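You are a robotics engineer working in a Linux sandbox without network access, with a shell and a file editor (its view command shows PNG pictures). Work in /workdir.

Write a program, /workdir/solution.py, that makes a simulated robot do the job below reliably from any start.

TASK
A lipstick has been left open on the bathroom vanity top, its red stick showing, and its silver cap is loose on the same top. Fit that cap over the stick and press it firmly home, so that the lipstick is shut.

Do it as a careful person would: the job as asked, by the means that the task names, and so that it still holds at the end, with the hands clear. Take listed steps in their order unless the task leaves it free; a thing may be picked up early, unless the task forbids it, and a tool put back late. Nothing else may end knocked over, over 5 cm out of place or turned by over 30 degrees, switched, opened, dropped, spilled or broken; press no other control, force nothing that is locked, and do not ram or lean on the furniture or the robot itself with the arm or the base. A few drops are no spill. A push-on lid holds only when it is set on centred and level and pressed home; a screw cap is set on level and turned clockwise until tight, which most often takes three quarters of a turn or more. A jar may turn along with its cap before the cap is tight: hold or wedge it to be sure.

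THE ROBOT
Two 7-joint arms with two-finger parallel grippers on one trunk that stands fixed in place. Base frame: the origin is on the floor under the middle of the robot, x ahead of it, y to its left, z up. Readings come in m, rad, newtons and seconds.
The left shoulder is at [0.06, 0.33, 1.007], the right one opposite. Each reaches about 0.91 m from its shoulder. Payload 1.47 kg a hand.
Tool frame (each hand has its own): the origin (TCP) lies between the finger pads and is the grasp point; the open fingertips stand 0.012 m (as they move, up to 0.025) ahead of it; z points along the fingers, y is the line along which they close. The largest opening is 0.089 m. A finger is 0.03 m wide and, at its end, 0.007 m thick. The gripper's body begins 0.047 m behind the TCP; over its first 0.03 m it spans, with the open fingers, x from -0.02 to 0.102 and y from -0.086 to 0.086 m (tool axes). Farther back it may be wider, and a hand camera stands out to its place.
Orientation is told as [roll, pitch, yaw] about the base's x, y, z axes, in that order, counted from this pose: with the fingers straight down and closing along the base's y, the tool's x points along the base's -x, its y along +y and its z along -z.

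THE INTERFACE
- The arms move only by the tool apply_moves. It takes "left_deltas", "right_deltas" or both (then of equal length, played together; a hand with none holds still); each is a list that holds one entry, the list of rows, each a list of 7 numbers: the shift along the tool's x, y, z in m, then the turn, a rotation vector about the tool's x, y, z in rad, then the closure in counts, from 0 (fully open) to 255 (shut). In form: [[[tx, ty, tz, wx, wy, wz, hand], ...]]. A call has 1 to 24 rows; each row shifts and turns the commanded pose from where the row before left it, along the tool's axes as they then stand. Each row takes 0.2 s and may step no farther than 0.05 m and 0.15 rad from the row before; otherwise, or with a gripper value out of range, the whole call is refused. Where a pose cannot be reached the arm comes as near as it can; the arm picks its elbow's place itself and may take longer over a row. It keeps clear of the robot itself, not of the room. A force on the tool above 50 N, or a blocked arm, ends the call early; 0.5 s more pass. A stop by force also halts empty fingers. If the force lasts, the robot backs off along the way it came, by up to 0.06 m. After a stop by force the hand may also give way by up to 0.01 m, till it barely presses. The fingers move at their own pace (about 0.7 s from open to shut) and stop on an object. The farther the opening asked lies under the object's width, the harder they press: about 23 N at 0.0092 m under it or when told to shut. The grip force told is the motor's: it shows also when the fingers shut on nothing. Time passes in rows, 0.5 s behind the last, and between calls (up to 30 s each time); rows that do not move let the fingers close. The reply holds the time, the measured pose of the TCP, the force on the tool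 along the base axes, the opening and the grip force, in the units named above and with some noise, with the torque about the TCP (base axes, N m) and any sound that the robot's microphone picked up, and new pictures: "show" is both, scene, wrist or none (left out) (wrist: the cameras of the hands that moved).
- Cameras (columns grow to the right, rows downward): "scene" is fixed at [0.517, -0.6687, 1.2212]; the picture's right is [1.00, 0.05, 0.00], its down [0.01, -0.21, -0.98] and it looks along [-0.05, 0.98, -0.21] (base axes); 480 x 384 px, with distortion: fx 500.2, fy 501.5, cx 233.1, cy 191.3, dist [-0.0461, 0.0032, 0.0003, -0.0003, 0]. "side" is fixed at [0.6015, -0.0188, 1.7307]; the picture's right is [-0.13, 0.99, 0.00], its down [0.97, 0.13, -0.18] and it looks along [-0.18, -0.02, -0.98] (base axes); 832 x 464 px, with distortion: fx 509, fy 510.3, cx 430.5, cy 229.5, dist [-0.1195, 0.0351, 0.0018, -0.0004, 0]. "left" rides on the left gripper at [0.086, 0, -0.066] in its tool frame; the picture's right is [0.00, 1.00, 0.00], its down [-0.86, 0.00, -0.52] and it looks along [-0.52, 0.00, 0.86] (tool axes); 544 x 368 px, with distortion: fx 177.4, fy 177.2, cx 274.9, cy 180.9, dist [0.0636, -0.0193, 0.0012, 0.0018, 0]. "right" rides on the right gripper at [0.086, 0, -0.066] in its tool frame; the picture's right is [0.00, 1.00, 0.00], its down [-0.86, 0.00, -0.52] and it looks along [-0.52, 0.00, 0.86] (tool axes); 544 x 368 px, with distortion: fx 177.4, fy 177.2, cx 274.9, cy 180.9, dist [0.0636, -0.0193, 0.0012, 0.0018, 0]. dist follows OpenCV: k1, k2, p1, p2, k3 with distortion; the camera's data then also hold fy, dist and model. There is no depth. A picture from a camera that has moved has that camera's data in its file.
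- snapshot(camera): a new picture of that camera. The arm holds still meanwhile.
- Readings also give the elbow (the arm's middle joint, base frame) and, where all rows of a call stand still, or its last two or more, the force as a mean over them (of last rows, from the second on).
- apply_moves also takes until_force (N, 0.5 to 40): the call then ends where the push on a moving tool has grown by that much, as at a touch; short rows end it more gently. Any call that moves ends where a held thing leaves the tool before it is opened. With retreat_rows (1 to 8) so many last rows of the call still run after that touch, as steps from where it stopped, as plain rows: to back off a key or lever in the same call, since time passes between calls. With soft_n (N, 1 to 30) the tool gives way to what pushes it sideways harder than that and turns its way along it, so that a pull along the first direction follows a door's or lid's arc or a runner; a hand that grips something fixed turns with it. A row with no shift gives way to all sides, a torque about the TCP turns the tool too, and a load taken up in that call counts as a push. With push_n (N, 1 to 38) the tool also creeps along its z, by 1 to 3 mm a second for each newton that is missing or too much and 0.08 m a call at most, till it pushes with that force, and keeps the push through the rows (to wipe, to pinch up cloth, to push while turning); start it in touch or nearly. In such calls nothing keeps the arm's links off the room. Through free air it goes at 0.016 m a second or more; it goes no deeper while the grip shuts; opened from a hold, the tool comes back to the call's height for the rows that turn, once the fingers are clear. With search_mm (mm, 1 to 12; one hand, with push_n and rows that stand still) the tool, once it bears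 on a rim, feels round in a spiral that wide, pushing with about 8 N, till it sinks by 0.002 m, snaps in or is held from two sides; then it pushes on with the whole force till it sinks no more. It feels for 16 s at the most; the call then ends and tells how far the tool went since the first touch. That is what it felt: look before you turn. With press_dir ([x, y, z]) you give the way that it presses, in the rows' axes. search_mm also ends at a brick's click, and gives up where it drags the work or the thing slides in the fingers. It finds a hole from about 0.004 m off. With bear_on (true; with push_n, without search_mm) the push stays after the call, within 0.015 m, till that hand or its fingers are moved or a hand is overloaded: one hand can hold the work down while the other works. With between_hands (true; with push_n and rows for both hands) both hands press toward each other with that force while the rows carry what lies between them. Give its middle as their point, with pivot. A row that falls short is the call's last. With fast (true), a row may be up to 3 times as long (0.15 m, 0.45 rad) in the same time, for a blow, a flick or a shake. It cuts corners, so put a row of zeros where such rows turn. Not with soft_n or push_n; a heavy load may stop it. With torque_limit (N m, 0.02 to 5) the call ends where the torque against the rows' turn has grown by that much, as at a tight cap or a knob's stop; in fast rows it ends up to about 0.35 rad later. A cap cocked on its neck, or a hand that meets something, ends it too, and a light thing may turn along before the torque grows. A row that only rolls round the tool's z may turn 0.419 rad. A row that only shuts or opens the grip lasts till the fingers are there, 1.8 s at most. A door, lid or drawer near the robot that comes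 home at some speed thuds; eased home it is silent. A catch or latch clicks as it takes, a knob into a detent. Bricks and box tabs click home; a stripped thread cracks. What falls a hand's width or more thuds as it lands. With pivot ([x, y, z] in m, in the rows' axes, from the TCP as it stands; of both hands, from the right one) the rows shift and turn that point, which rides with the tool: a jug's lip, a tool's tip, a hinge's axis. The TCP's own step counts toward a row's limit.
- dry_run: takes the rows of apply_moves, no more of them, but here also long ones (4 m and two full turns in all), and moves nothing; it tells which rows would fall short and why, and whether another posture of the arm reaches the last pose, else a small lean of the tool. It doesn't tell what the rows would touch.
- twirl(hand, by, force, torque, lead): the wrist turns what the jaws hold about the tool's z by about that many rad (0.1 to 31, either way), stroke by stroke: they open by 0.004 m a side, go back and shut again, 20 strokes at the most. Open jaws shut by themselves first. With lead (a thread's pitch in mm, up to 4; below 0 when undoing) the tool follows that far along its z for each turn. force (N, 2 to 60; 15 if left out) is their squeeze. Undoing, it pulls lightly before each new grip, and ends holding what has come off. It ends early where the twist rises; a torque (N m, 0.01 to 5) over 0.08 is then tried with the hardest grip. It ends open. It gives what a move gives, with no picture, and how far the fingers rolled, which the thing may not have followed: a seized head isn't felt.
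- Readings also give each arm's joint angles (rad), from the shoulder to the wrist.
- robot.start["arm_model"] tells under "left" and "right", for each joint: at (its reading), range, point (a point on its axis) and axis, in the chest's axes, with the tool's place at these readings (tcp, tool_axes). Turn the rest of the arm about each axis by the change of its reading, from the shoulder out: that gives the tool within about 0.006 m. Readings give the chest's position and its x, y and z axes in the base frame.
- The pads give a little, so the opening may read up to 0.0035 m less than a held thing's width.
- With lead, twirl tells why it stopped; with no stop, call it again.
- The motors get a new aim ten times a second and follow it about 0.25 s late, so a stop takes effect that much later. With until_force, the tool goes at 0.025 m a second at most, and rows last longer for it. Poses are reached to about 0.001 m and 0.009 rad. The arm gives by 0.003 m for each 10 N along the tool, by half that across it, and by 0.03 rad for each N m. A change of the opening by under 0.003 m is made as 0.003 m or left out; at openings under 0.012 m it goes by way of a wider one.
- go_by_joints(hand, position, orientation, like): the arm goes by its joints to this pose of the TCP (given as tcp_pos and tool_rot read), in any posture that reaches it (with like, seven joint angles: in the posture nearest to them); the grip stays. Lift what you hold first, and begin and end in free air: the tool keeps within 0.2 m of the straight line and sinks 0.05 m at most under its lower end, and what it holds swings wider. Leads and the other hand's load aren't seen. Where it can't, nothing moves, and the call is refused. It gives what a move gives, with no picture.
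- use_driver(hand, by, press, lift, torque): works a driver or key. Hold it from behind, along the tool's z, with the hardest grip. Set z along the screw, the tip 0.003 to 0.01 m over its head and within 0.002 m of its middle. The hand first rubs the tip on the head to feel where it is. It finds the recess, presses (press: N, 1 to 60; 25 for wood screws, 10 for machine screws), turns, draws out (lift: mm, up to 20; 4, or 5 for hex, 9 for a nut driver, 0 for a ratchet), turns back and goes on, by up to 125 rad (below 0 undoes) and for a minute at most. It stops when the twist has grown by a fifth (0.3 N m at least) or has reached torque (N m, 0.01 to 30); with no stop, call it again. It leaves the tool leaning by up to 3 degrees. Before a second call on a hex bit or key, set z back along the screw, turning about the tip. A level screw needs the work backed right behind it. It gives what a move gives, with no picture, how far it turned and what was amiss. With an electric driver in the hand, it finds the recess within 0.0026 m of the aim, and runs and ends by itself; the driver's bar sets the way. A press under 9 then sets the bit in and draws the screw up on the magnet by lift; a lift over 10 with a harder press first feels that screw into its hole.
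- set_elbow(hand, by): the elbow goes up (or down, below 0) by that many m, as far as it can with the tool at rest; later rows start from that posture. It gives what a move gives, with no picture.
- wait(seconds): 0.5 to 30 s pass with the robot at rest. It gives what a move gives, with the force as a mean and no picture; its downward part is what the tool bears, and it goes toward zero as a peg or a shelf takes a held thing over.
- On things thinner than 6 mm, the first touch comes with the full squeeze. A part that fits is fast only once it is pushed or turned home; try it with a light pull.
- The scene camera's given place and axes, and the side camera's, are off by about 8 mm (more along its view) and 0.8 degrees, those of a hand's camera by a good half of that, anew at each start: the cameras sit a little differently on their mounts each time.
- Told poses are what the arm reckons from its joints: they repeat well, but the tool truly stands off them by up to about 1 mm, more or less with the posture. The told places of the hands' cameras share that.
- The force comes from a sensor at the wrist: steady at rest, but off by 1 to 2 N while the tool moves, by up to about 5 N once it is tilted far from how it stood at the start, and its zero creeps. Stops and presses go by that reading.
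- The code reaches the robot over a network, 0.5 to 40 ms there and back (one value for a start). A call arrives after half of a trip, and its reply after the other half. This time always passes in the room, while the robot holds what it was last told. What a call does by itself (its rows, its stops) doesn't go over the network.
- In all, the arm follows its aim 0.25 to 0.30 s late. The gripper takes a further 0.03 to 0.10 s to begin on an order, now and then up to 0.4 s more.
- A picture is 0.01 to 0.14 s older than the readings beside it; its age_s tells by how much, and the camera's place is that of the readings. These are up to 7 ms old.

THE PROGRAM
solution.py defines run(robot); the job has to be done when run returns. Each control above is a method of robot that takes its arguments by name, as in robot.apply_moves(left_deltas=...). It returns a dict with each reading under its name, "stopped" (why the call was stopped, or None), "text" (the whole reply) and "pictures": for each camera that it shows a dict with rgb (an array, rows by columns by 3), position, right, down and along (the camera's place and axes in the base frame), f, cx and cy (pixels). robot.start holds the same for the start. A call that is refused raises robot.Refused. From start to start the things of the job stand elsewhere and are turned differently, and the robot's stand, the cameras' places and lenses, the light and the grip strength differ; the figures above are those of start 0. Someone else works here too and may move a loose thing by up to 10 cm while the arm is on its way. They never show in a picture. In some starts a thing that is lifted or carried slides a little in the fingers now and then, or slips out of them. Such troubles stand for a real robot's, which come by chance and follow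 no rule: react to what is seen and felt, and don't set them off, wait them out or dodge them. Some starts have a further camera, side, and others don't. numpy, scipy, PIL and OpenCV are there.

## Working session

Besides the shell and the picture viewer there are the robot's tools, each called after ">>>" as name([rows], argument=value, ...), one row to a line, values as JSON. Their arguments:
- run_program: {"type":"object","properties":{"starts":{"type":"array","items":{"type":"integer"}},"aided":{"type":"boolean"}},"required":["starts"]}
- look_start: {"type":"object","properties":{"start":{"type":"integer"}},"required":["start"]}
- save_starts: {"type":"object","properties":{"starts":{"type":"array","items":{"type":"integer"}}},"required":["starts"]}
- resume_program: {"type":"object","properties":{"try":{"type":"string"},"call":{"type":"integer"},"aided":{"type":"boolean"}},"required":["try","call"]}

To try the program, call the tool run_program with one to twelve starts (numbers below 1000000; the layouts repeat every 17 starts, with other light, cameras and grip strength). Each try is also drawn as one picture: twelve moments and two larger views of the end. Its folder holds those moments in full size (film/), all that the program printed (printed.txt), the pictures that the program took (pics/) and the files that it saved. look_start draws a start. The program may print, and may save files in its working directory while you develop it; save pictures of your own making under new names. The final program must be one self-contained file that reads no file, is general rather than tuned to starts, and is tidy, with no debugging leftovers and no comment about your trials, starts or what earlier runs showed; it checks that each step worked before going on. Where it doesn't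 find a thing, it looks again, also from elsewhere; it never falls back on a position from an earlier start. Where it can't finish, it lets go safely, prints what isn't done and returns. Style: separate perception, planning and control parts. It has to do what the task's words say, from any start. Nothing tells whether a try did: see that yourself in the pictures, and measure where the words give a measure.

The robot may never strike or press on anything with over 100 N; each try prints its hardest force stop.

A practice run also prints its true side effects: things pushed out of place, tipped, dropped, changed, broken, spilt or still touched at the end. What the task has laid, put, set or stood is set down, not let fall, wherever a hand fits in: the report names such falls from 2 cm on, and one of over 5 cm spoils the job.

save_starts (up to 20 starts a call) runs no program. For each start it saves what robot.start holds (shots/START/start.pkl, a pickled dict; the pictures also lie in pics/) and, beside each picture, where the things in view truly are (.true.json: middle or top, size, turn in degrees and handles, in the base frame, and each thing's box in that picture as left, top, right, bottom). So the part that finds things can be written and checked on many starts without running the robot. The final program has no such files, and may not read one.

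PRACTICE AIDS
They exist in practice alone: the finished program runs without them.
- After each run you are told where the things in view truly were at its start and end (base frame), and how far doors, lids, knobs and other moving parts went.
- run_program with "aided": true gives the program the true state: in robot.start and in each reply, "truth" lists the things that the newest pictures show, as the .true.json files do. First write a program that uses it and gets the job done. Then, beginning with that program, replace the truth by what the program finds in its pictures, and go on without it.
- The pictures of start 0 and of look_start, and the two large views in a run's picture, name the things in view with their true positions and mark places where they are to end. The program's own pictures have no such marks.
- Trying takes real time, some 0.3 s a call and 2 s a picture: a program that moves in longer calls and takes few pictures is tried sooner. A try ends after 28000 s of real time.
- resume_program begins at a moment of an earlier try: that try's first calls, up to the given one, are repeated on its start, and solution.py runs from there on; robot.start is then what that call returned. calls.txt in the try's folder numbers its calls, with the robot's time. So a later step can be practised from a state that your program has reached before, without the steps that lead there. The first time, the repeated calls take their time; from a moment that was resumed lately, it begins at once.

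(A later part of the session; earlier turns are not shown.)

```bash
cd /workdir/dev; wc -l src/*; cat src/p0_head.py src/p1_view.py src/p2_find.py
```

```text
   91 src/p0_head.py
  232 src/p1_view.py
  194 src/p2_find.py
  170 src/p3_plan.py
  138 src/p4_ctrl.py
  367 src/p5_job.py
 1192 total
"""Shut an open lipstick: fit its cap over the stick and press it home.

The right hand does the work, leaning outward for reach with its camera on top.
The file has four parts: perception, planning, control and the job itself.
Lengths are in metres, angles in radians, and places in the robot's base frame.
"""
from dataclasses import dataclass, replace
from functools import cached_property
from itertools import permutations, product

import cv2
import numpy as np
from scipy.optimize import least_squares
from scipy.spatial.transform import Rotation

UP = np.array([0.0, 0.0, 1.0])

# The two things. Heights count from the lipstick's foot, or from the cap's mouth.
RADIUS = 0.0105
CAP_LENGTH = 0.047
LIPSTICK_LENGTH = 0.066
STICK_MIDDLE = 0.054
SLEEVE_TOP = 0.0457
SHOULDER = 0.026


class Setback(Exception):
    """A step did not work out; the job looks again and takes it from there."""


@dataclass(frozen=True)
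class Thing:
    """A round thing: the middle of its foot (of a cap, its mouth), its axis and its length."""
    foot: np.ndarray
    axis: np.ndarray
    length: float

    def at(self, height):
        return self.foot + height * self.axis

    @property
    def middle(self):
        return self.at(self.length / 2)

    @property
    def top(self):
        return self.at(self.length)

    @property
    def stands(self):
        return self.axis[2] > 0.7


@dataclass(frozen=True)
class Pose:
    """The hand's grasp point, and its axes as the columns of a matrix."""
    position: np.ndarray
    axes: np.ndarray

    def shifted(self, shift):
        return Pose(self.position + shift, self.axes)

    def to_tool(self, thing):
        return Thing((thing.foot - self.position) @ self.axes, thing.axis @ self.axes, thing.length)

    def to_base(self, thing):
        return Thing(self.position + thing.foot @ self.axes.T, thing.axis @ self.axes.T, thing.length)


def unit(vector):
    return vector / np.maximum(np.linalg.norm(vector, axis=-1, keepdims=True), 1e-12)


def heading(azimuth):
    """The level unit vector (or vectors) of an azimuth."""
    return np.stack([np.cos(azimuth), np.sin(azimuth), np.zeros_like(azimuth)], axis=-1)


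def azimuth_of(vector):
    return float(np.arctan2(vector[1], vector[0]))


def level(vector):
    return vector * (1.0 - UP)


def apart(first, second):
    """The distance of two places, seen from above."""
    return float(np.linalg.norm(level(first - second)))


# ======================================================================================
# Perception
# ======================================================================================

class View:
    """A picture of the hand's camera, with the geometry and edge maps to measure in it."""

    def __init__(self, picture, mount):
        self.picture = picture
        told = np.column_stack([picture["right"], picture["down"], picture["along"]])
        self.told_axes = Rotation.from_matrix(told).as_matrix()
        self.told_eye = np.asarray(picture["position"], float)
        self.focal = np.array([picture["f"], picture.get("fy", picture["f"])])
        self.centre = np.array([picture["cx"], picture["cy"]])
        self.distortion = np.asarray(picture.get("dist", np.zeros(5)), float)
        self.remount(mount)

    def remount(self, mount):
        """Apply the camera's error on its mount: a rotation vector and a shift."""
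        self.mount = mount
        self.axes = self.told_axes @ Rotation.from_rotvec(mount[:3]).as_matrix()
        self.eye = self.told_eye + self.told_axes @ mount[3:]

    def without(self, thing):
        """The same view with a thing painted out."""
        rim = outline(self, ((0.0, RADIUS + 0.003), (thing.length + 0.003, RADIUS)), thing).pixels
        mask = np.zeros(self.picture["rgb"].shape[:2], np.uint8)
        cv2.fillConvexPoly(mask, cv2.convexHull(rim.round().astype(np.int32)), 1)
        rgb = cv2.inpaint(np.ascontiguousarray(self.picture["rgb"], np.uint8), mask, 5, cv2.INPAINT_TELEA)
        return View({**self.picture, "rgb": rgb}, self.mount)

    def project(self, points):
        local = (points - self.eye) @ self.axes
        depth = np.maximum(local[..., 2], 1e-3)
        x, y = local[..., 0] / depth, local[..., 1] / depth
        k1, k2, p1, p2, k3 = self.distortion
        r2 = np.minimum(x * x + y * y, 3.5)
        radial = 1 + r2 * (k1 + r2 * (k2 + r2 * k3))
        bent = np.stack([x * radial + 2 * p1 * x * y + p2 * (r2 + 2 * x * x),
                         y * radial + 2 * p2 * x * y + p1 * (r2 + 2 * y * y)], axis=-1)
        return bent * self.focal + self.centre

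    def ray(self, pixel):
        bent = (np.asarray(pixel, float) - self.centre) / self.focal
        flat = cv2.undistortPoints(bent.reshape(1, 1, 2), np.eye(3), self.distortion)
        return unit(self.axes @ np.append(flat.ravel(), 1.0))

    def cast(self, pixel, height):
        """Where a pixel's ray meets the level plane at that height."""
        ray = self.ray(pixel)
        return self.eye + ray * (height - self.eye[2]) / min(ray[2], -1e-3)

    @cached_property
    def balanced(self):
        """The colours in units of the pale top, which fills the brighter half of the view."""
        rgb = self.picture["rgb"].astype(np.float32)
        pixels = rgb[::4, ::4].reshape(-1, 3)
        brightness = pixels.sum(axis=1)
        return rgb / np.median(pixels[brightness >= np.median(brightness)], axis=0)

    @cached_property
    def grey(self):
        """Brightness, without the thin glints of polished edges."""
        grey = cv2.GaussianBlur(self.balanced.mean(axis=2), (0, 0), 0.5)
        return Channel(cv2.morphologyEx(grey, cv2.MORPH_OPEN, np.ones((3, 3), np.uint8)), 0.004, False)

    @cached_property
    def red(self):
        """Redness, weighed so that gold, silver and the top all come out near zero."""
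        return Channel(self.balanced @ np.array([1.0, -1.35, 0.35], np.float32), 0.015, True)


def sample(image, pixels):
    """The image's values at an array of (column, row) places; zero outside of it."""
    flat = pixels.reshape(-1, 2).astype(np.float32)
    width = 1024
    grid = np.resize(flat, (-(-len(flat) // width), width, 2))
    values = cv2.remap(image, grid, None, cv2.INTER_LINEAR).reshape(-1, *image.shape[2:])
    return values[:len(flat)].reshape(pixels.shape[:-1] + image.shape[2:])


def peaks(image, least, most):
    """The pixels of an image's highest local peaks."""
    rows, columns = np.nonzero((image >= cv2.dilate(image, np.ones((15, 15), np.uint8))) & (image > least))
    order = np.argsort(-image[rows, columns])[:most]
    return np.column_stack([columns, rows])[order].astype(float)


@dataclass
class Outline:
    """Points of a model's edges in a picture, their outward normals and lengths."""
    pixels: np.ndarray
    normals: np.ndarray
    lengths: np.ndarray


def outline(view, profile, thing, count=36):
    """The edges that a convex round part shows; the thing may hold arrays of poses."""
    heights, radii = np.array(profile).T
    foot, axis = (v[..., None, :] for v in np.broadcast_arrays(thing.foot, thing.axis))
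    eye_height = np.sum((view.eye - foot) * axis, axis=-1)
    outward = view.eye - foot - eye_height[..., None] * axis
    distance = np.maximum(np.linalg.norm(outward, axis=-1), 1e-6)
    near = unit(outward + 1e-9)
    across = np.cross(axis, near)

    def surface(height, radius, angle):
        spoke = np.cos(angle)[..., None] * near + np.sin(angle)[..., None] * across
        return foot + np.asarray(height)[..., None] * axis + np.asarray(radius)[..., None] * spoke

    # A band of the surface faces the camera where the cosine of the angle passes its limit.
    slopes = np.diff(radii) / np.diff(heights)
    walls = [(r + s * (eye_height - h)) / distance for h, r, s in zip(heights, radii, slopes)]
    limits = [np.where(eye_height < heights[0], -2, 2), *walls,
              np.where(eye_height > heights[-1], -2, 2)]
    steps = np.linspace(0, 2 * np.pi, count + 1)
    cosines = np.cos(steps[:-1] + np.pi / count)
    lines = []
    for k, (height, radius) in enumerate(profile):
        below, above = cosines > limits[k], cosines > limits[k + 1]
        lines.append((surface(height, radius, steps), below != above))
    part = np.linspace(0, 1, count // 4 + 1)
    for (k, limit), side in product(enumerate(walls), (1, -1)):
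        angle = side * np.arccos(np.clip(limit, -1, 1))
        wall = surface(heights[k] + part * (heights[k + 1] - heights[k]),
                       radii[k] + part * (radii[k + 1] - radii[k]), angle)
        lines.append((wall, np.abs(limit) < 1))

    pixels, tangents, lengths = [], [], []
    for points, seen in lines:
        corners = view.project(points)
        pixels.append((corners[..., 1:, :] + corners[..., :-1, :]) / 2)
        tangents.append(np.diff(corners, axis=-2))
        lengths.append(np.linalg.norm(tangents[-1], axis=-1) * seen)
    pixels = np.concatenate(pixels, axis=-2)
    normals = unit(np.concatenate(tangents, axis=-2)[..., ::-1] * (1, -1))
    middle = view.project(foot + heights.mean() * axis)
    normals *= np.sign(np.sum(normals * (pixels - middle), axis=-1, keepdims=True))
    return Outline(pixels, normals, np.concatenate(lengths, axis=-1))


class Channel:
    """One channel of a picture and its edges. A signed one only counts edges higher inside."""

    def __init__(self, image, floor, signed):
        self.image = cv2.GaussianBlur(image, (0, 0), 0.7)
        self.gradient = np.dstack([cv2.Scharr(self.image, cv2.CV_32F, dx, 1 - dx) / 32 for dx in (1, 0)])
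        grain = float(np.median(np.linalg.norm(self.gradient[::3, ::3], axis=2)))
        self.floor = max(floor, 1.5 * grain)
        self.signed = signed

    def score(self, edges, swell=0.0):
        """The share of an outline that lies on edges which run its way."""
        gradient = sample(self.gradient, edges.pixels + swell * edges.normals)
        inward = -np.sum(gradient * edges.normals, axis=-1)
        power = np.sum(gradient ** 2, axis=-1)
        agreeing = inward * np.abs(inward) if self.signed else 2 * inward ** 2 - power
        evidence = agreeing / (power + self.floor ** 2)
        return np.sum(evidence * edges.lengths, axis=-1) / np.maximum(edges.lengths.sum(axis=-1), 1e-6)

    def misses(self, edges, swell):
        """How far out (pixels) the picture's edge lies from each point, and how clear it is."""
        offsets = np.linspace(-2.5, 2.5, 21)[:, None]
        probes = edges.pixels + (swell + offsets)[..., None] * edges.normals
        inward = -np.sum(sample(self.gradient, probes) * edges.normals, axis=-1)
        steepness = inward if self.signed else np.abs(inward)
        peak = np.maximum(steepness.max(axis=0), 1e-6)
        crest = np.maximum(steepness - 0.6 * peak, 0) + 1e-9
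        return np.sum(crest * offsets, axis=0) / crest.sum(axis=0), 1 / (1 + (2 * self.floor / peak) ** 2)


@dataclass(frozen=True)
class Part:
    """Something to look for: its profile as (height, radius) pairs and the channel that shows it.

    Of its edges only those count whose normal's downward component lies within facing.
    """
    profile: tuple
    channel: str
    facing: tuple = ((-1.0, 1.0),)

    def edges(self, view, thing):
        edges = outline(view, self.profile, thing)
        down = edges.normals[..., 1]
        wanted = np.any([(low <= down) & (down <= high) for low, high in self.facing], axis=0)
        return replace(edges, lengths=edges.lengths * wanted)


STICK = Part(((SLEEVE_TOP, 0.0056), (0.058, 0.0056), (LIPSTICK_LENGTH, 0.0018)), "red")
CAP_TOP = Part(((CAP_LENGTH, 0.0100),), "grey")
HELD_TOP = replace(CAP_TOP, facing=((-1.0, -0.5), (0.5, 1.0)))
HELD_MOUTH = Part(((0.0, 0.0103),), "grey", facing=((-1.0, -0.6),))


@dataclass
class Fit:
    """Where a thing fits, how well (0 to 1) in its two best views, and how much wider (pixels) it shows."""
    thing: Thing
    score: float
    swell: float = 0.0


def fit(views, part, place, reach, step, swell=None):
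    """Lay a part's outline on the edges of the views: first on a grid, then to a fraction of a pixel.

    place turns an array of parameters into a thing; each is tried up to its reach, by its step.
    The swell is fitted too unless it is given.
    """
    channels = [getattr(view, part.channel) for view in views]
    spans = [size * np.arange(-round(far / size), round(far / size) + 1) for far, size in zip(reach, step)]
    grid = np.stack(np.meshgrid(*spans), axis=-1).reshape(-1, len(step))
    free, swell = swell is None, swell or 0.0

    def scores(values):
        return [c.score(part.edges(view, place(values)), swell) for view, c in zip(views, channels)]

    best = grid[np.argmax(np.sum(scores(grid), axis=0))]
    for spread in (2.0, 1.0, 0.6, 0.5, 0.5):
        normal, pull = 0.05 * np.eye(len(step) + 1), np.zeros(len(step) + 1)
        for view, channel in zip(views, channels):
            edges = part.edges(view, place(best))
            nudged = part.edges(view, place(best + 0.001 * np.diag(step)))
            slopes = np.sum((nudged.pixels - edges.pixels) * edges.normals, axis=-1) / 0.001
            slopes = np.vstack([slopes, np.full(slopes.shape[1], float(free))])
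            misses, clearness = channel.misses(edges, swell)
            weighted = slopes * edges.lengths * clearness / (1 + (misses / spread) ** 2)
            normal, pull = normal + weighted @ slopes.T, pull + weighted @ misses
        change = np.linalg.solve(normal, pull)
        best, swell = best + change[:-1] * step, swell + change[-1]
    return Fit(place(best), float(min(sorted(scores(best))[-2:])), swell)


def fit_shifted(views, part, thing, reach):
    """Find a thing near where it is thought to be, keeping its height and its axis."""
    def place(shift):
        return replace(thing, foot=thing.foot + shift @ np.eye(2, 3))

    return fit(views, part, place, (reach, reach), (0.001, 0.001))


def fit_lying_cap(views, near, reach):
    """Find a lying cap near a place by the streaks along it and the edges across its ends."""
    pad = 38
    half = round(reach * 1000) + pad
    y, x = np.mgrid[-half:half + 1, -half:half + 1] / 1000
    plane = near + np.dstack([x, y, np.zeros_like(x)])
    grain = 0
    for view in views:
        patch = sample(view.grey.image, view.project(plane))
        down, across = np.gradient(patch - cv2.GaussianBlur(patch, (0, 0), 2.0))
        slope = across + 1j * down
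        grain += slope ** 2 / (np.abs(slope) ** 2 + 0.0025 ** 2) / len(views)

    offsets = (x + 1j * y)[half - pad:half + pad + 1, half - pad:half + pad + 1]
    fits = []
    for azimuth in np.arange(0, np.pi, np.pi / 45):
        turned = offsets * np.exp(-1j * azimuth)
        beyond, aside = np.abs(turned.real) - CAP_LENGTH / 2, np.abs(turned.imag) - RADIUS
        body = (beyond < -0.0015) & (aside < 0.001)
        ends = (beyond < 0.0025) & (aside < -0.0015) & ~body
        past = (beyond > 0.0025) & (beyond < 0.012) & (aside < 0.001)
        kernel = body / body.sum() - 0.5 * ends / ends.sum() - 0.5 * past / past.sum()
        scores = cv2.filter2D(-(grain * np.exp(-2j * azimuth)).real, -1, kernel)[pad:-pad, pad:-pad]
        middle = plane[pad:-pad, pad:-pad].reshape(-1, 3)[np.argmax(scores)]
        axis = heading(azimuth)
        fits.append(Fit(Thing(middle - axis * CAP_LENGTH / 2, axis, CAP_LENGTH), float(scores.max())))
    return max(fits, key=lambda each: each.score)


def fit_cap(views, near, top, reach):
    """The better fit of a standing and of a lying cap near a place on the top."""
    spot = level(near) + top * UP
    standing = fit_shifted(views, CAP_TOP, Thing(spot, UP, CAP_LENGTH), reach)
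    lying = fit_lying_cap(views, spot + RADIUS * UP, reach)
    return standing if standing.score > lying.score else lying


def end_darkness(view, cap):
    """How much darker than the cap's surroundings the middle of its foot end is (0 to 1)."""
    slack = np.linspace(-0.005, 0.005, 7)
    places = [cap.at(along) + aside * np.cross(UP, cap.axis) for along, aside in product(slack, slack)]
    around = cap.middle + 0.045 * heading(np.linspace(0, 2 * np.pi, 24))
    end, surroundings = (sample(view.grey.image, view.project(np.array(p))) for p in (places, around))
    return 1 - float(end.min() / np.median(surroundings))


def red_spots(view):
    """The pixels of small red things."""
    red = view.red.image
    return peaks(cv2.GaussianBlur(red, (0, 0), 1.5) - cv2.GaussianBlur(red, (0, 0), 8), 0.08, 8)


def lone_spots(view):
    """The pixels of small things on a plain surface, in the half that the fingers leave free."""
    power = np.sum(view.grey.gradient ** 2, axis=2)
    busy = power / (power + (2 * view.grey.floor) ** 2)
    radii = np.hypot(*np.mgrid[-32:33, -32:33])
    inner, ring = radii < 11, (radii > 24) & (radii < 32)
    kernel = inner / inner.sum() - 1.2 * ring / ring.sum()
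    return peaks(cv2.filter2D(busy, -1, kernel)[:len(busy) // 2], 0.03, 10)


def crossings(first, second, spots, gap):
    """The points at which the rays through the spots of two views meet, within a gap."""
    for one, other in product(spots(first), spots(second)):
        rays = np.column_stack([first.ray(one), -second.ray(other)])
        ranges = np.linalg.lstsq(rays, second.eye - first.eye, rcond=None)[0]
        points = first.eye + ranges[0] * rays[:, 0], second.eye - ranges[1] * rays[:, 1]
        well_crossed = abs(rays[:, 0] @ rays[:, 1]) < 0.985 and 0.1 < min(ranges) and max(ranges) < 0.7
        if well_crossed and np.linalg.norm(points[0] - points[1]) < gap:
            yield (points[0] + points[1]) / 2


def standing_lipstick(stick):
    """The upright lipstick whose stick has its middle at that point."""
    return Thing(stick - STICK_MIDDLE * UP, UP, LIPSTICK_LENGTH)


def fit_stick(views, guesses):
    """The open lipstick that the views show best near one of the guesses; or None."""
    fits = [fit_shifted(views, STICK, guess, 0.008) for guess in guesses]
    fits = [each for each in fits if each.score > 0.7 and abs(each.swell + 0.4) < 1.2]
    return max(fits, key=lambda each: each.score).thing if fits else None


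def find_stick(view, top):
    """An open lipstick that stands on the top anywhere in the view; or None."""
    sticks = [view.cast(pixel, top + STICK_MIDDLE) for pixel in red_spots(view)]
    return fit_stick([view], map(standing_lipstick, sticks))


def triangulate_stick(first, second):
    """An open lipstick that stands at whatever height and shows in both views; or None.

    Its foot is red as well, so the highest match is the stick.
    """
    for point in sorted(crossings(first, second, red_spots, 0.015), key=lambda point: -point[2]):
        found = [fit_stick([view], [standing_lipstick(point)]) for view in (first, second)]
        if all(found):
            return found[-1]
    return None


def locate_lipstick(first, second, top):
    """The open lipstick on the top, standing or tipped over, as two views show it; or None."""
    points = list(crossings(first, second, red_spots, 0.008))
    guesses = [standing_lipstick(level(point) + (top + STICK_MIDDLE) * UP)
               for point in points if abs(point[2] - top - STICK_MIDDLE) < 0.015]
    low = [level(point) + (top + RADIUS) * UP for point in points if abs(point[2] - top - RADIUS) < 0.02]
    for stick, foot in permutations(low, 2):
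        if abs(apart(stick, foot) - STICK_MIDDLE) < 0.012:
            axis = unit(stick - foot)
            guesses.append(Thing(stick - STICK_MIDDLE * axis, axis, LIPSTICK_LENGTH))
    return fit_stick([first, second], guesses)


def lies_on_plain_top(view, place, top):
    """Whether the pale top shows nearly all round a place, as it does not at a wall or an edge."""
    ring = level(place) + top * UP + 0.04 * heading(np.linspace(0, 2 * np.pi, 36))
    grey = sample(view.grey.image, view.project(ring))
    usual = max(np.median(grey), 0.85)
    return np.mean(np.abs(grey - usual) < 0.15 * usual) > 0.72


def likely_caps(first, second, top):
    """The places where two views agree on something like the cap, the most likely first."""
    points = [p for p in crossings(first, second, lone_spots, 0.025) if -0.05 < p[2] - top < 0.09]
    fits = [fit_cap([first, second], first.cast(first.project(p), top + 0.02), top, 0.03) for p in points]
    likely = [each for each in fits if each.score > (0.3 if each.thing.stands else 0.42)
              and all(lies_on_plain_top(view, each.thing.middle, top) for view in (first, second))]
    return [each.thing.middle for each in sorted(likely, key=lambda each: -each.score)]


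def calibrate(sightings, point):
    """The camera's error on its mount and the place of a point, from (view, pixel) sightings of it.

    Also gives the largest miss that remains, in pixels.
    """
    usual_error = np.array([0.008, 0.008, 0.008, 0.004, 0.004, 0.008])
    noise = 0.25

    def residuals(values):
        for view, _ in sightings:
            view.remount(values[:6])
        misses = [(view.project(values[6:]) - pixel) / noise for view, pixel in sightings]
        return np.concatenate([*misses, values[:6] / usual_error])

    solved = least_squares(residuals, np.append(np.zeros(6), point), x_scale=1e-3, loss="soft_l1")
    misses = noise * np.linalg.norm(solved.fun[:-6].reshape(-1, 2), axis=1)
    return solved.x[:6], solved.x[6:], float(misses.max())


def fit_held_top(view, cap, swell, sinking=0.0):
    """Find the top of the held cap; it is taken to be at its height unless sinking is allowed."""
    freedoms = 3 if sinking else 2

    def place(shift):
        return replace(cap, foot=cap.foot + shift @ np.eye(freedoms, 3))

    reach, step = (0.006, 0.006, sinking), (0.0005, 0.0005, 0.002)
    return fit([view], HELD_TOP, place, reach[:freedoms], step[:freedoms], swell)


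def fit_held_mouth(view, cap, hinge):
    """Find how the held cap has swung about its top; the flat finger pads leave it one hinge."""
    swing = np.cross(hinge, cap.axis)

    def place(angle):
        axis = cap.axis * np.cos(angle) + swing * np.sin(angle)
        return Thing(cap.top - axis * CAP_LENGTH, axis, CAP_LENGTH)

    return fit([view], HELD_MOUTH, place, (0.2,), (0.01,), swell=0.0)


def measure_held_cap(view, pose, held, swell):
    """How the cap sits in the fingers now, in the tool frame; None if it does not show as it should."""
    before = pose.to_base(held)
    for sinking in (0.0, 0.008):
        top = fit_held_top(view, before, swell, sinking)
        mouth = fit_held_mouth(view, top.thing, pose.axes[:, 1])
        cap = mouth.thing if mouth.score > 0.6 else top.thing
        if max(apart(cap.foot, before.foot), apart(cap.top, before.top)) < 0.001:
            break
    return pose.to_tool(cap) if top.score > 0.35 else None
```

```bash
cd /workdir/dev; cat src/p3_plan.py src/p4_ctrl.py
```

```text
# ======================================================================================
# Planning
# ======================================================================================

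RIGHT_SHOULDER = np.array([0.06, -0.33, 1.007])
WRIST_TO_TOOL = (0.247, 0.076)  # along the fingers, and across them
MOST_STRETCH = 0.632            # from shoulder to wrist; the straight arm spans 0.649
LEFT_REST = np.array([0.27, 0.27, 1.20])
CRUISE = 0.115        # over the top: there the hand and a held cap pass over the lipstick
GRIP_HEIGHT = 0.040   # on the standing cap
OPEN = 0.046
OPEN_LENGTHWISE = 0.072
LEANS = np.radians([30, 36, 42, 50])
TURNS = np.radians([0, -20, 20, -40, 40, -60, 60])

# Points of the fingers in the tool frame: where they take a lying thing, and their lowest edge.
LOW_GRIP = np.array([-0.0105, 0.0, 0.0165])
FINGERTIP_EDGE = np.array([-0.015, 0.0, 0.024])
CAMERA = np.array([0.086, 0.0, -0.066])


def bearing(point):
    """The azimuth of a point, seen from the right shoulder."""
    return azimuth_of(point - RIGHT_SHOULDER)


def wrapped(angle):
    return (angle + np.pi) % (2 * np.pi) - np.pi


def keeps_elbow_bent(pose):
    """Whether a pose leaves the elbow bent: an arm that passes through straight cannot come back."""
    offset = pose.position - RIGHT_SHOULDER
    along = offset @ pose.axes[:, 2]
    across = np.linalg.norm(offset - along * pose.axes[:, 2])
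    return np.linalg.norm(np.subtract((along, across), WRIST_TO_TOOL)) < MOST_STRETCH


def leaning(point, azimuth, lean, anchor=np.zeros(3)):
    """The pose with the tool's anchor at a point, the fingers leaning toward the camera's azimuth."""
    axes = Rotation.from_euler("yz", [-lean, azimuth]).as_matrix() @ np.diag([1.0, -1.0, -1.0])
    return Pose(point - axes @ anchor, axes)


def upright(held, foot, azimuth):
    """The pose in which a held thing stands upright on that foot."""
    return leaning(foot, azimuth, np.arctan2(held.axis[0], -held.axis[2]), held.foot)


def survey_poses():
    """Poses from which the camera overlooks the top, the middle of the robot's reach first."""
    places = [(0.43, -0.15, 1.10, 35), (0.46, 0.00, 1.10, 35), (0.56, -0.10, 1.10, 35),
              (0.42, -0.03, 1.12, 15), (0.44, -0.18, 1.12, 15), (0.60, 0.02, 1.10, 35)]
    return [leaning(np.array(place), 0.3, np.radians(lean)) for *place, lean in places]


def look_pose(foot, turn=0.0, lean=30, back=0.04, aside=0.0, height=CRUISE):
    """A pose that has a place on the top in view; the hand leans further if it must, for reach."""
    azimuth = bearing(foot) + turn
    offset = height * UP - back * heading(azimuth) + aside * heading(azimuth + np.pi / 2)
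    poses = [leaning(foot + offset, azimuth, np.radians(degrees)) for degrees in range(lean, 56, 5)]
    return next(filter(keeps_elbow_bent, poses), poses[-1])


def calibration_poses(foot):
    """Looks at one place that differ enough in turn, lean and distance to tell the camera's mount."""
    foot = foot + 0.01 * UP
    return [look_pose(foot, back=0.10, height=0.19), look_pose(foot, back=0.12),
            look_pose(foot, lean=50, back=0.08), look_pose(foot, turn=-0.6, aside=-0.03),
            look_pose(foot, lean=10, back=0.05), look_pose(foot, turn=0.7, lean=32), look_pose(foot)]


def close_look_poses(foot):
    """Looks from close by; in those from right above, the cap's polished top mirrors the dark hand."""
    return [look_pose(foot), look_pose(foot, back=0.0, aside=0.01), look_pose(foot, back=0.0, aside=-0.01)]


def end_look_poses(thing):
    """Poses that put the camera above and beyond the foot end of a lying thing."""
    eye = thing.at(-0.11)
    offset = thing.foot - eye
    for turn in (0.0, -0.5, 0.5):
        azimuth = bearing(eye) + turn
        lean = np.radians(35) + np.arctan2(min(offset @ heading(azimuth), 0), 0.2)
        yield leaning(level(eye) + (thing.foot[2] + 0.21) * UP, azimuth, lean, CAMERA)


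def path(start, goal, stride, swing_step=0.13):
    """Poses along the straight line; the hand swings round the way that its wrist allows."""
    def azimuth(pose):
        middle = bearing(pose.position) + 0.2
        return middle + wrapped(azimuth_of(np.cross(UP, pose.axes[:, 1])) - middle)

    swing = azimuth(goal) - azimuth(start)
    rest = Rotation.from_matrix(goal.axes @ start.axes.T)
    rest = (Rotation.from_rotvec(-swing * UP) * rest).as_rotvec()
    way = goal.position - start.position
    count = max(np.linalg.norm(way) / stride, (abs(swing) + np.linalg.norm(rest)) / swing_step)
    shares = np.linspace(0, 1, int(count) + 2)[1:]
    turns = (Rotation.from_rotvec(t * swing * UP) * Rotation.from_rotvec(t * rest) for t in shares)
    return [Pose(start.position + t * way, turn.as_matrix() @ start.axes) for t, turn in zip(shares, turns)]


def clearance(pose, opening, thing):
    """The gap between the hand and a thing."""
    inner, outer = RADIUS, opening / 2
    boxes = np.array([[(-0.015, inner, -0.020), (0.015, outer + 0.014, 0.025)],
                      [(-0.020, 0.0, -0.047), (0.020, outer + 0.040, -0.020)],
                      [(-0.020, 0.0, -0.077), (0.105, 0.086, -0.047)],
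                      [(-0.070, 0.0, -0.250), (0.105, 0.086, -0.077)]])
    points = pose.to_tool(thing).at(np.linspace(0, thing.length, 12)[:, None, None])
    points[..., 1] = np.abs(points[..., 1])
    outside = np.maximum(np.maximum(boxes[:, 0] - points, points - boxes[:, 1]), 0)
    return float(np.linalg.norm(outside, axis=-1).min()) - RADIUS


def leans_back(pose):
    """Whether the hand's body is on the robot's side of the fingers, where the room is free."""
    slant = level(pose.axes[:, 2])
    return slant @ heading(bearing(pose.position)) >= 0.4 * np.linalg.norm(slant) - 0.01


def roomy(poses, opening, obstacle, least):
    """The poses that keep clear of an obstacle: those with ample room first, in their order."""
    poses = [pose for pose in poses if leans_back(pose) and keeps_elbow_bent(pose)]
    gaps = [(min(clearance(pose, opening, obstacle), 0.012), pose) for pose in poses]
    return [pose for gap, pose in sorted(gaps, key=lambda each: -each[0]) if gap >= least]


def standing_grasps(cap, least_lean):
    grip = cap.at(GRIP_HEIGHT)
    return [leaning(grip, bearing(grip) + turn, lean) for lean in LEANS[LEANS >= least_lean] for turn in TURNS]


def raising_grasp(thing):
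    """A flat grasp on a lying thing, from which a quarter turn of the hand stands it on its foot."""
    return leaning(thing.at(0.031), azimuth_of(-thing.axis), np.radians(60), LOW_GRIP)


def shifting_grasps(thing, turns):
    """Steep grasps on a lying thing, with the camera at these turns from its axis."""
    azimuths = sorted(azimuth_of(thing.axis) + np.array(turns),
                      key=lambda azimuth: abs(wrapped(azimuth - bearing(thing.middle))))
    return [leaning(thing.middle, azimuth, lean, LOW_GRIP)
            for lean in np.radians([0, 20, 35, 50]) for azimuth in azimuths]


def standing_places(held, spots):
    """Poses that stand a held thing on one of the spots."""
    turns = [*TURNS, *np.radians([-120, -135, -150, 120, 135, 150])]
    return [upright(held, spot, bearing(spot) + turn) for spot in spots for turn in turns]


def lying_places(grasp, thing, spots, obstacle):
    """Poses that lay a thing on one of the spots; first those that leave room for a raising grasp."""
    held, poses = grasp.to_tool(thing), []
    for spot, miss in product(spots, np.radians([0, -25, 25, -50, 50, -90, 90, -135, 135, 180])):
        turn = Rotation.from_rotvec((bearing(spot) + miss - azimuth_of(-thing.axis)) * UP).as_matrix()
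        position = spot + RADIUS * UP + turn @ (grasp.position - thing.middle)
        poses.append(Pose(position, turn @ grasp.axes))
    return sorted(poses, key=lambda pose: not roomy([raising_grasp(pose.to_base(held))], OPEN, obstacle, 0.012))


def free_spots(home, obstacle):
    """Places near a known place on the top that lie well away from an obstacle."""
    turns = np.radians([-90, -45, 90, 45, 0])
    spots = [home, *(home + far * heading(bearing(home) + turn) for far in (0.04, 0.08) for turn in turns)]
    return [spot for spot in spots if apart(spot, obstacle.middle) > 0.075]


# ======================================================================================
# Control
# ======================================================================================

class Hand:
    """One arm and its gripper. Moves start from the measured pose, so errors do not add up."""

    WIDEST = 0.089
    GIVE_DOWN = 0.001       # per newton
    GIVE_ACROSS = 0.0002

    def __init__(self, robot, side):
        self.robot, self.side = robot, side
        self.reading = robot.start
        self.closure = 0
        self.zero = np.zeros(3)
        self.heard_snap = False

    def read(self, name):
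        return self.reading[f"{self.side}_{name}"]

    @property
    def pose(self):
        turn = Rotation.from_euler("xyz", self.read("tool_rot")).as_matrix()
        return Pose(np.array(self.read("tcp_pos")), turn @ np.diag([-1.0, 1.0, -1.0]))

    @property
    def force(self):
        """The force on the tool since it was last zeroed."""
        return self.reading.get(f"{self.side}_mean force", self.read("contact_force")) - self.zero

    @property
    def load(self):
        return float(self.force[2])

    def zero_force(self):
        self.zero = self.zero + self.force

    def holds(self, width):
        return abs(self.read("opening") - width) < 0.004 and self.read("gripper_force") > 5

    @property
    def is_empty(self):
        return self.read("gripper_force") < 5 or self.read("opening") < RADIUS

    def picture(self):
        return self.robot.snapshot(camera=self.side)["pictures"][self.side]

    def rows(self, poses):
        rows = []
        for before, after in zip([self.pose, *poses], poses):
            shift = (after.position - before.position) @ before.axes
            turn = Rotation.from_matrix(before.axes.T @ after.axes).as_rotvec()
            rows.append([*map(float, shift), *map(float, turn), self.closure])
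        return rows

    def send(self, control, rows, **options):
        try:
            return control(**{f"{self.side}_deltas": [rows]}, **options)
        except self.robot.Refused as refusal:
            raise Setback(f"a call was refused ({refusal})") from refusal

    def reaches(self, *goals):
        """Whether the arm can go through these poses in turn."""
        if not all(map(keeps_elbow_bent, goals)):
            return False
        poses = [self.pose]
        for goal in goals:
            poses += path(poses[-1], goal, stride=0.3, swing_step=0.7)
        return "every row is in reach" in self.send(self.robot.dry_run, self.rows(poses[1:]))["text"]

    def play(self, poses, **options):
        """Go through the poses and come to rest; True if something stopped the arm on the way."""
        rows = self.rows(poses + 2 * poses[-1:])
        for first in range(0, len(rows), 24):
            self.reading = self.send(self.robot.apply_moves, rows[first:first + 24], **options)
            self.heard_snap |= any(line.startswith("heard") and ("snap" in line or "click" in line)
                                   for line in self.reading["text"].splitlines())
            if self.reading["stopped"]:
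                return True
        return False

    def move(self, goal):
        """Go to a pose through free air, slowly enough to stop softly at anything in the way."""
        if self.play(path(self.pose, goal, stride=0.02), until_force=8):
            raise Setback(f"a move was stopped ({self.reading['stopped']})")
        if np.linalg.norm(goal.position - self.pose.position) > 0.008:
            raise Setback("the arm did not get where it was sent")

    def try_move(self, goal):
        """Go to a pose; if that fails, come back and say so."""
        start = self.pose
        try:
            self.move(goal)
            return True
        except Setback:
            self.move(start)
            return False

    def lower(self, goal, stride):
        """Go slowly to a pose below; True if the hand touched something first."""
        return self.play(path(self.pose, goal, stride), until_force=2.5)

    def set_opening(self, width):
        self.closure = round(255 * (1 - width / self.WIDEST))

    def grip(self, width):
        """Open or shut the fingers to a width and wait for them."""
        self.set_opening(width)
        self.play([self.pose])

    def step(self, line, down):
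        """One step along the upright line through a pose, steering back to it and away from side forces."""
        pose = self.pose
        across = level(0.7 * (line.position - pose.position) + self.GIVE_ACROSS * self.force)
        turn = Rotation.from_matrix(line.axes @ pose.axes.T).as_rotvec()
        axes = Rotation.from_rotvec(0.4 * turn).as_matrix() @ pose.axes
        self.play([Pose(pose.position + across - down * UP, axes)])

    def press(self, lowest, load):
        """Step down toward a pose till the hand bears a load; False if it gets there without."""
        for _ in range(60):
            if self.load >= load:
                return True
            if self.pose.position[2] <= lowest.position[2]:
                break
            self.step(lowest, 0.0018)
        return False

    def ease(self):
        """Step up till the hand barely presses."""
        line = self.pose
        for _ in range(30):
            if self.load < 1.5:
                break
            self.step(line, -np.clip(self.load * self.GIVE_DOWN, 0.0015, 0.003))
```

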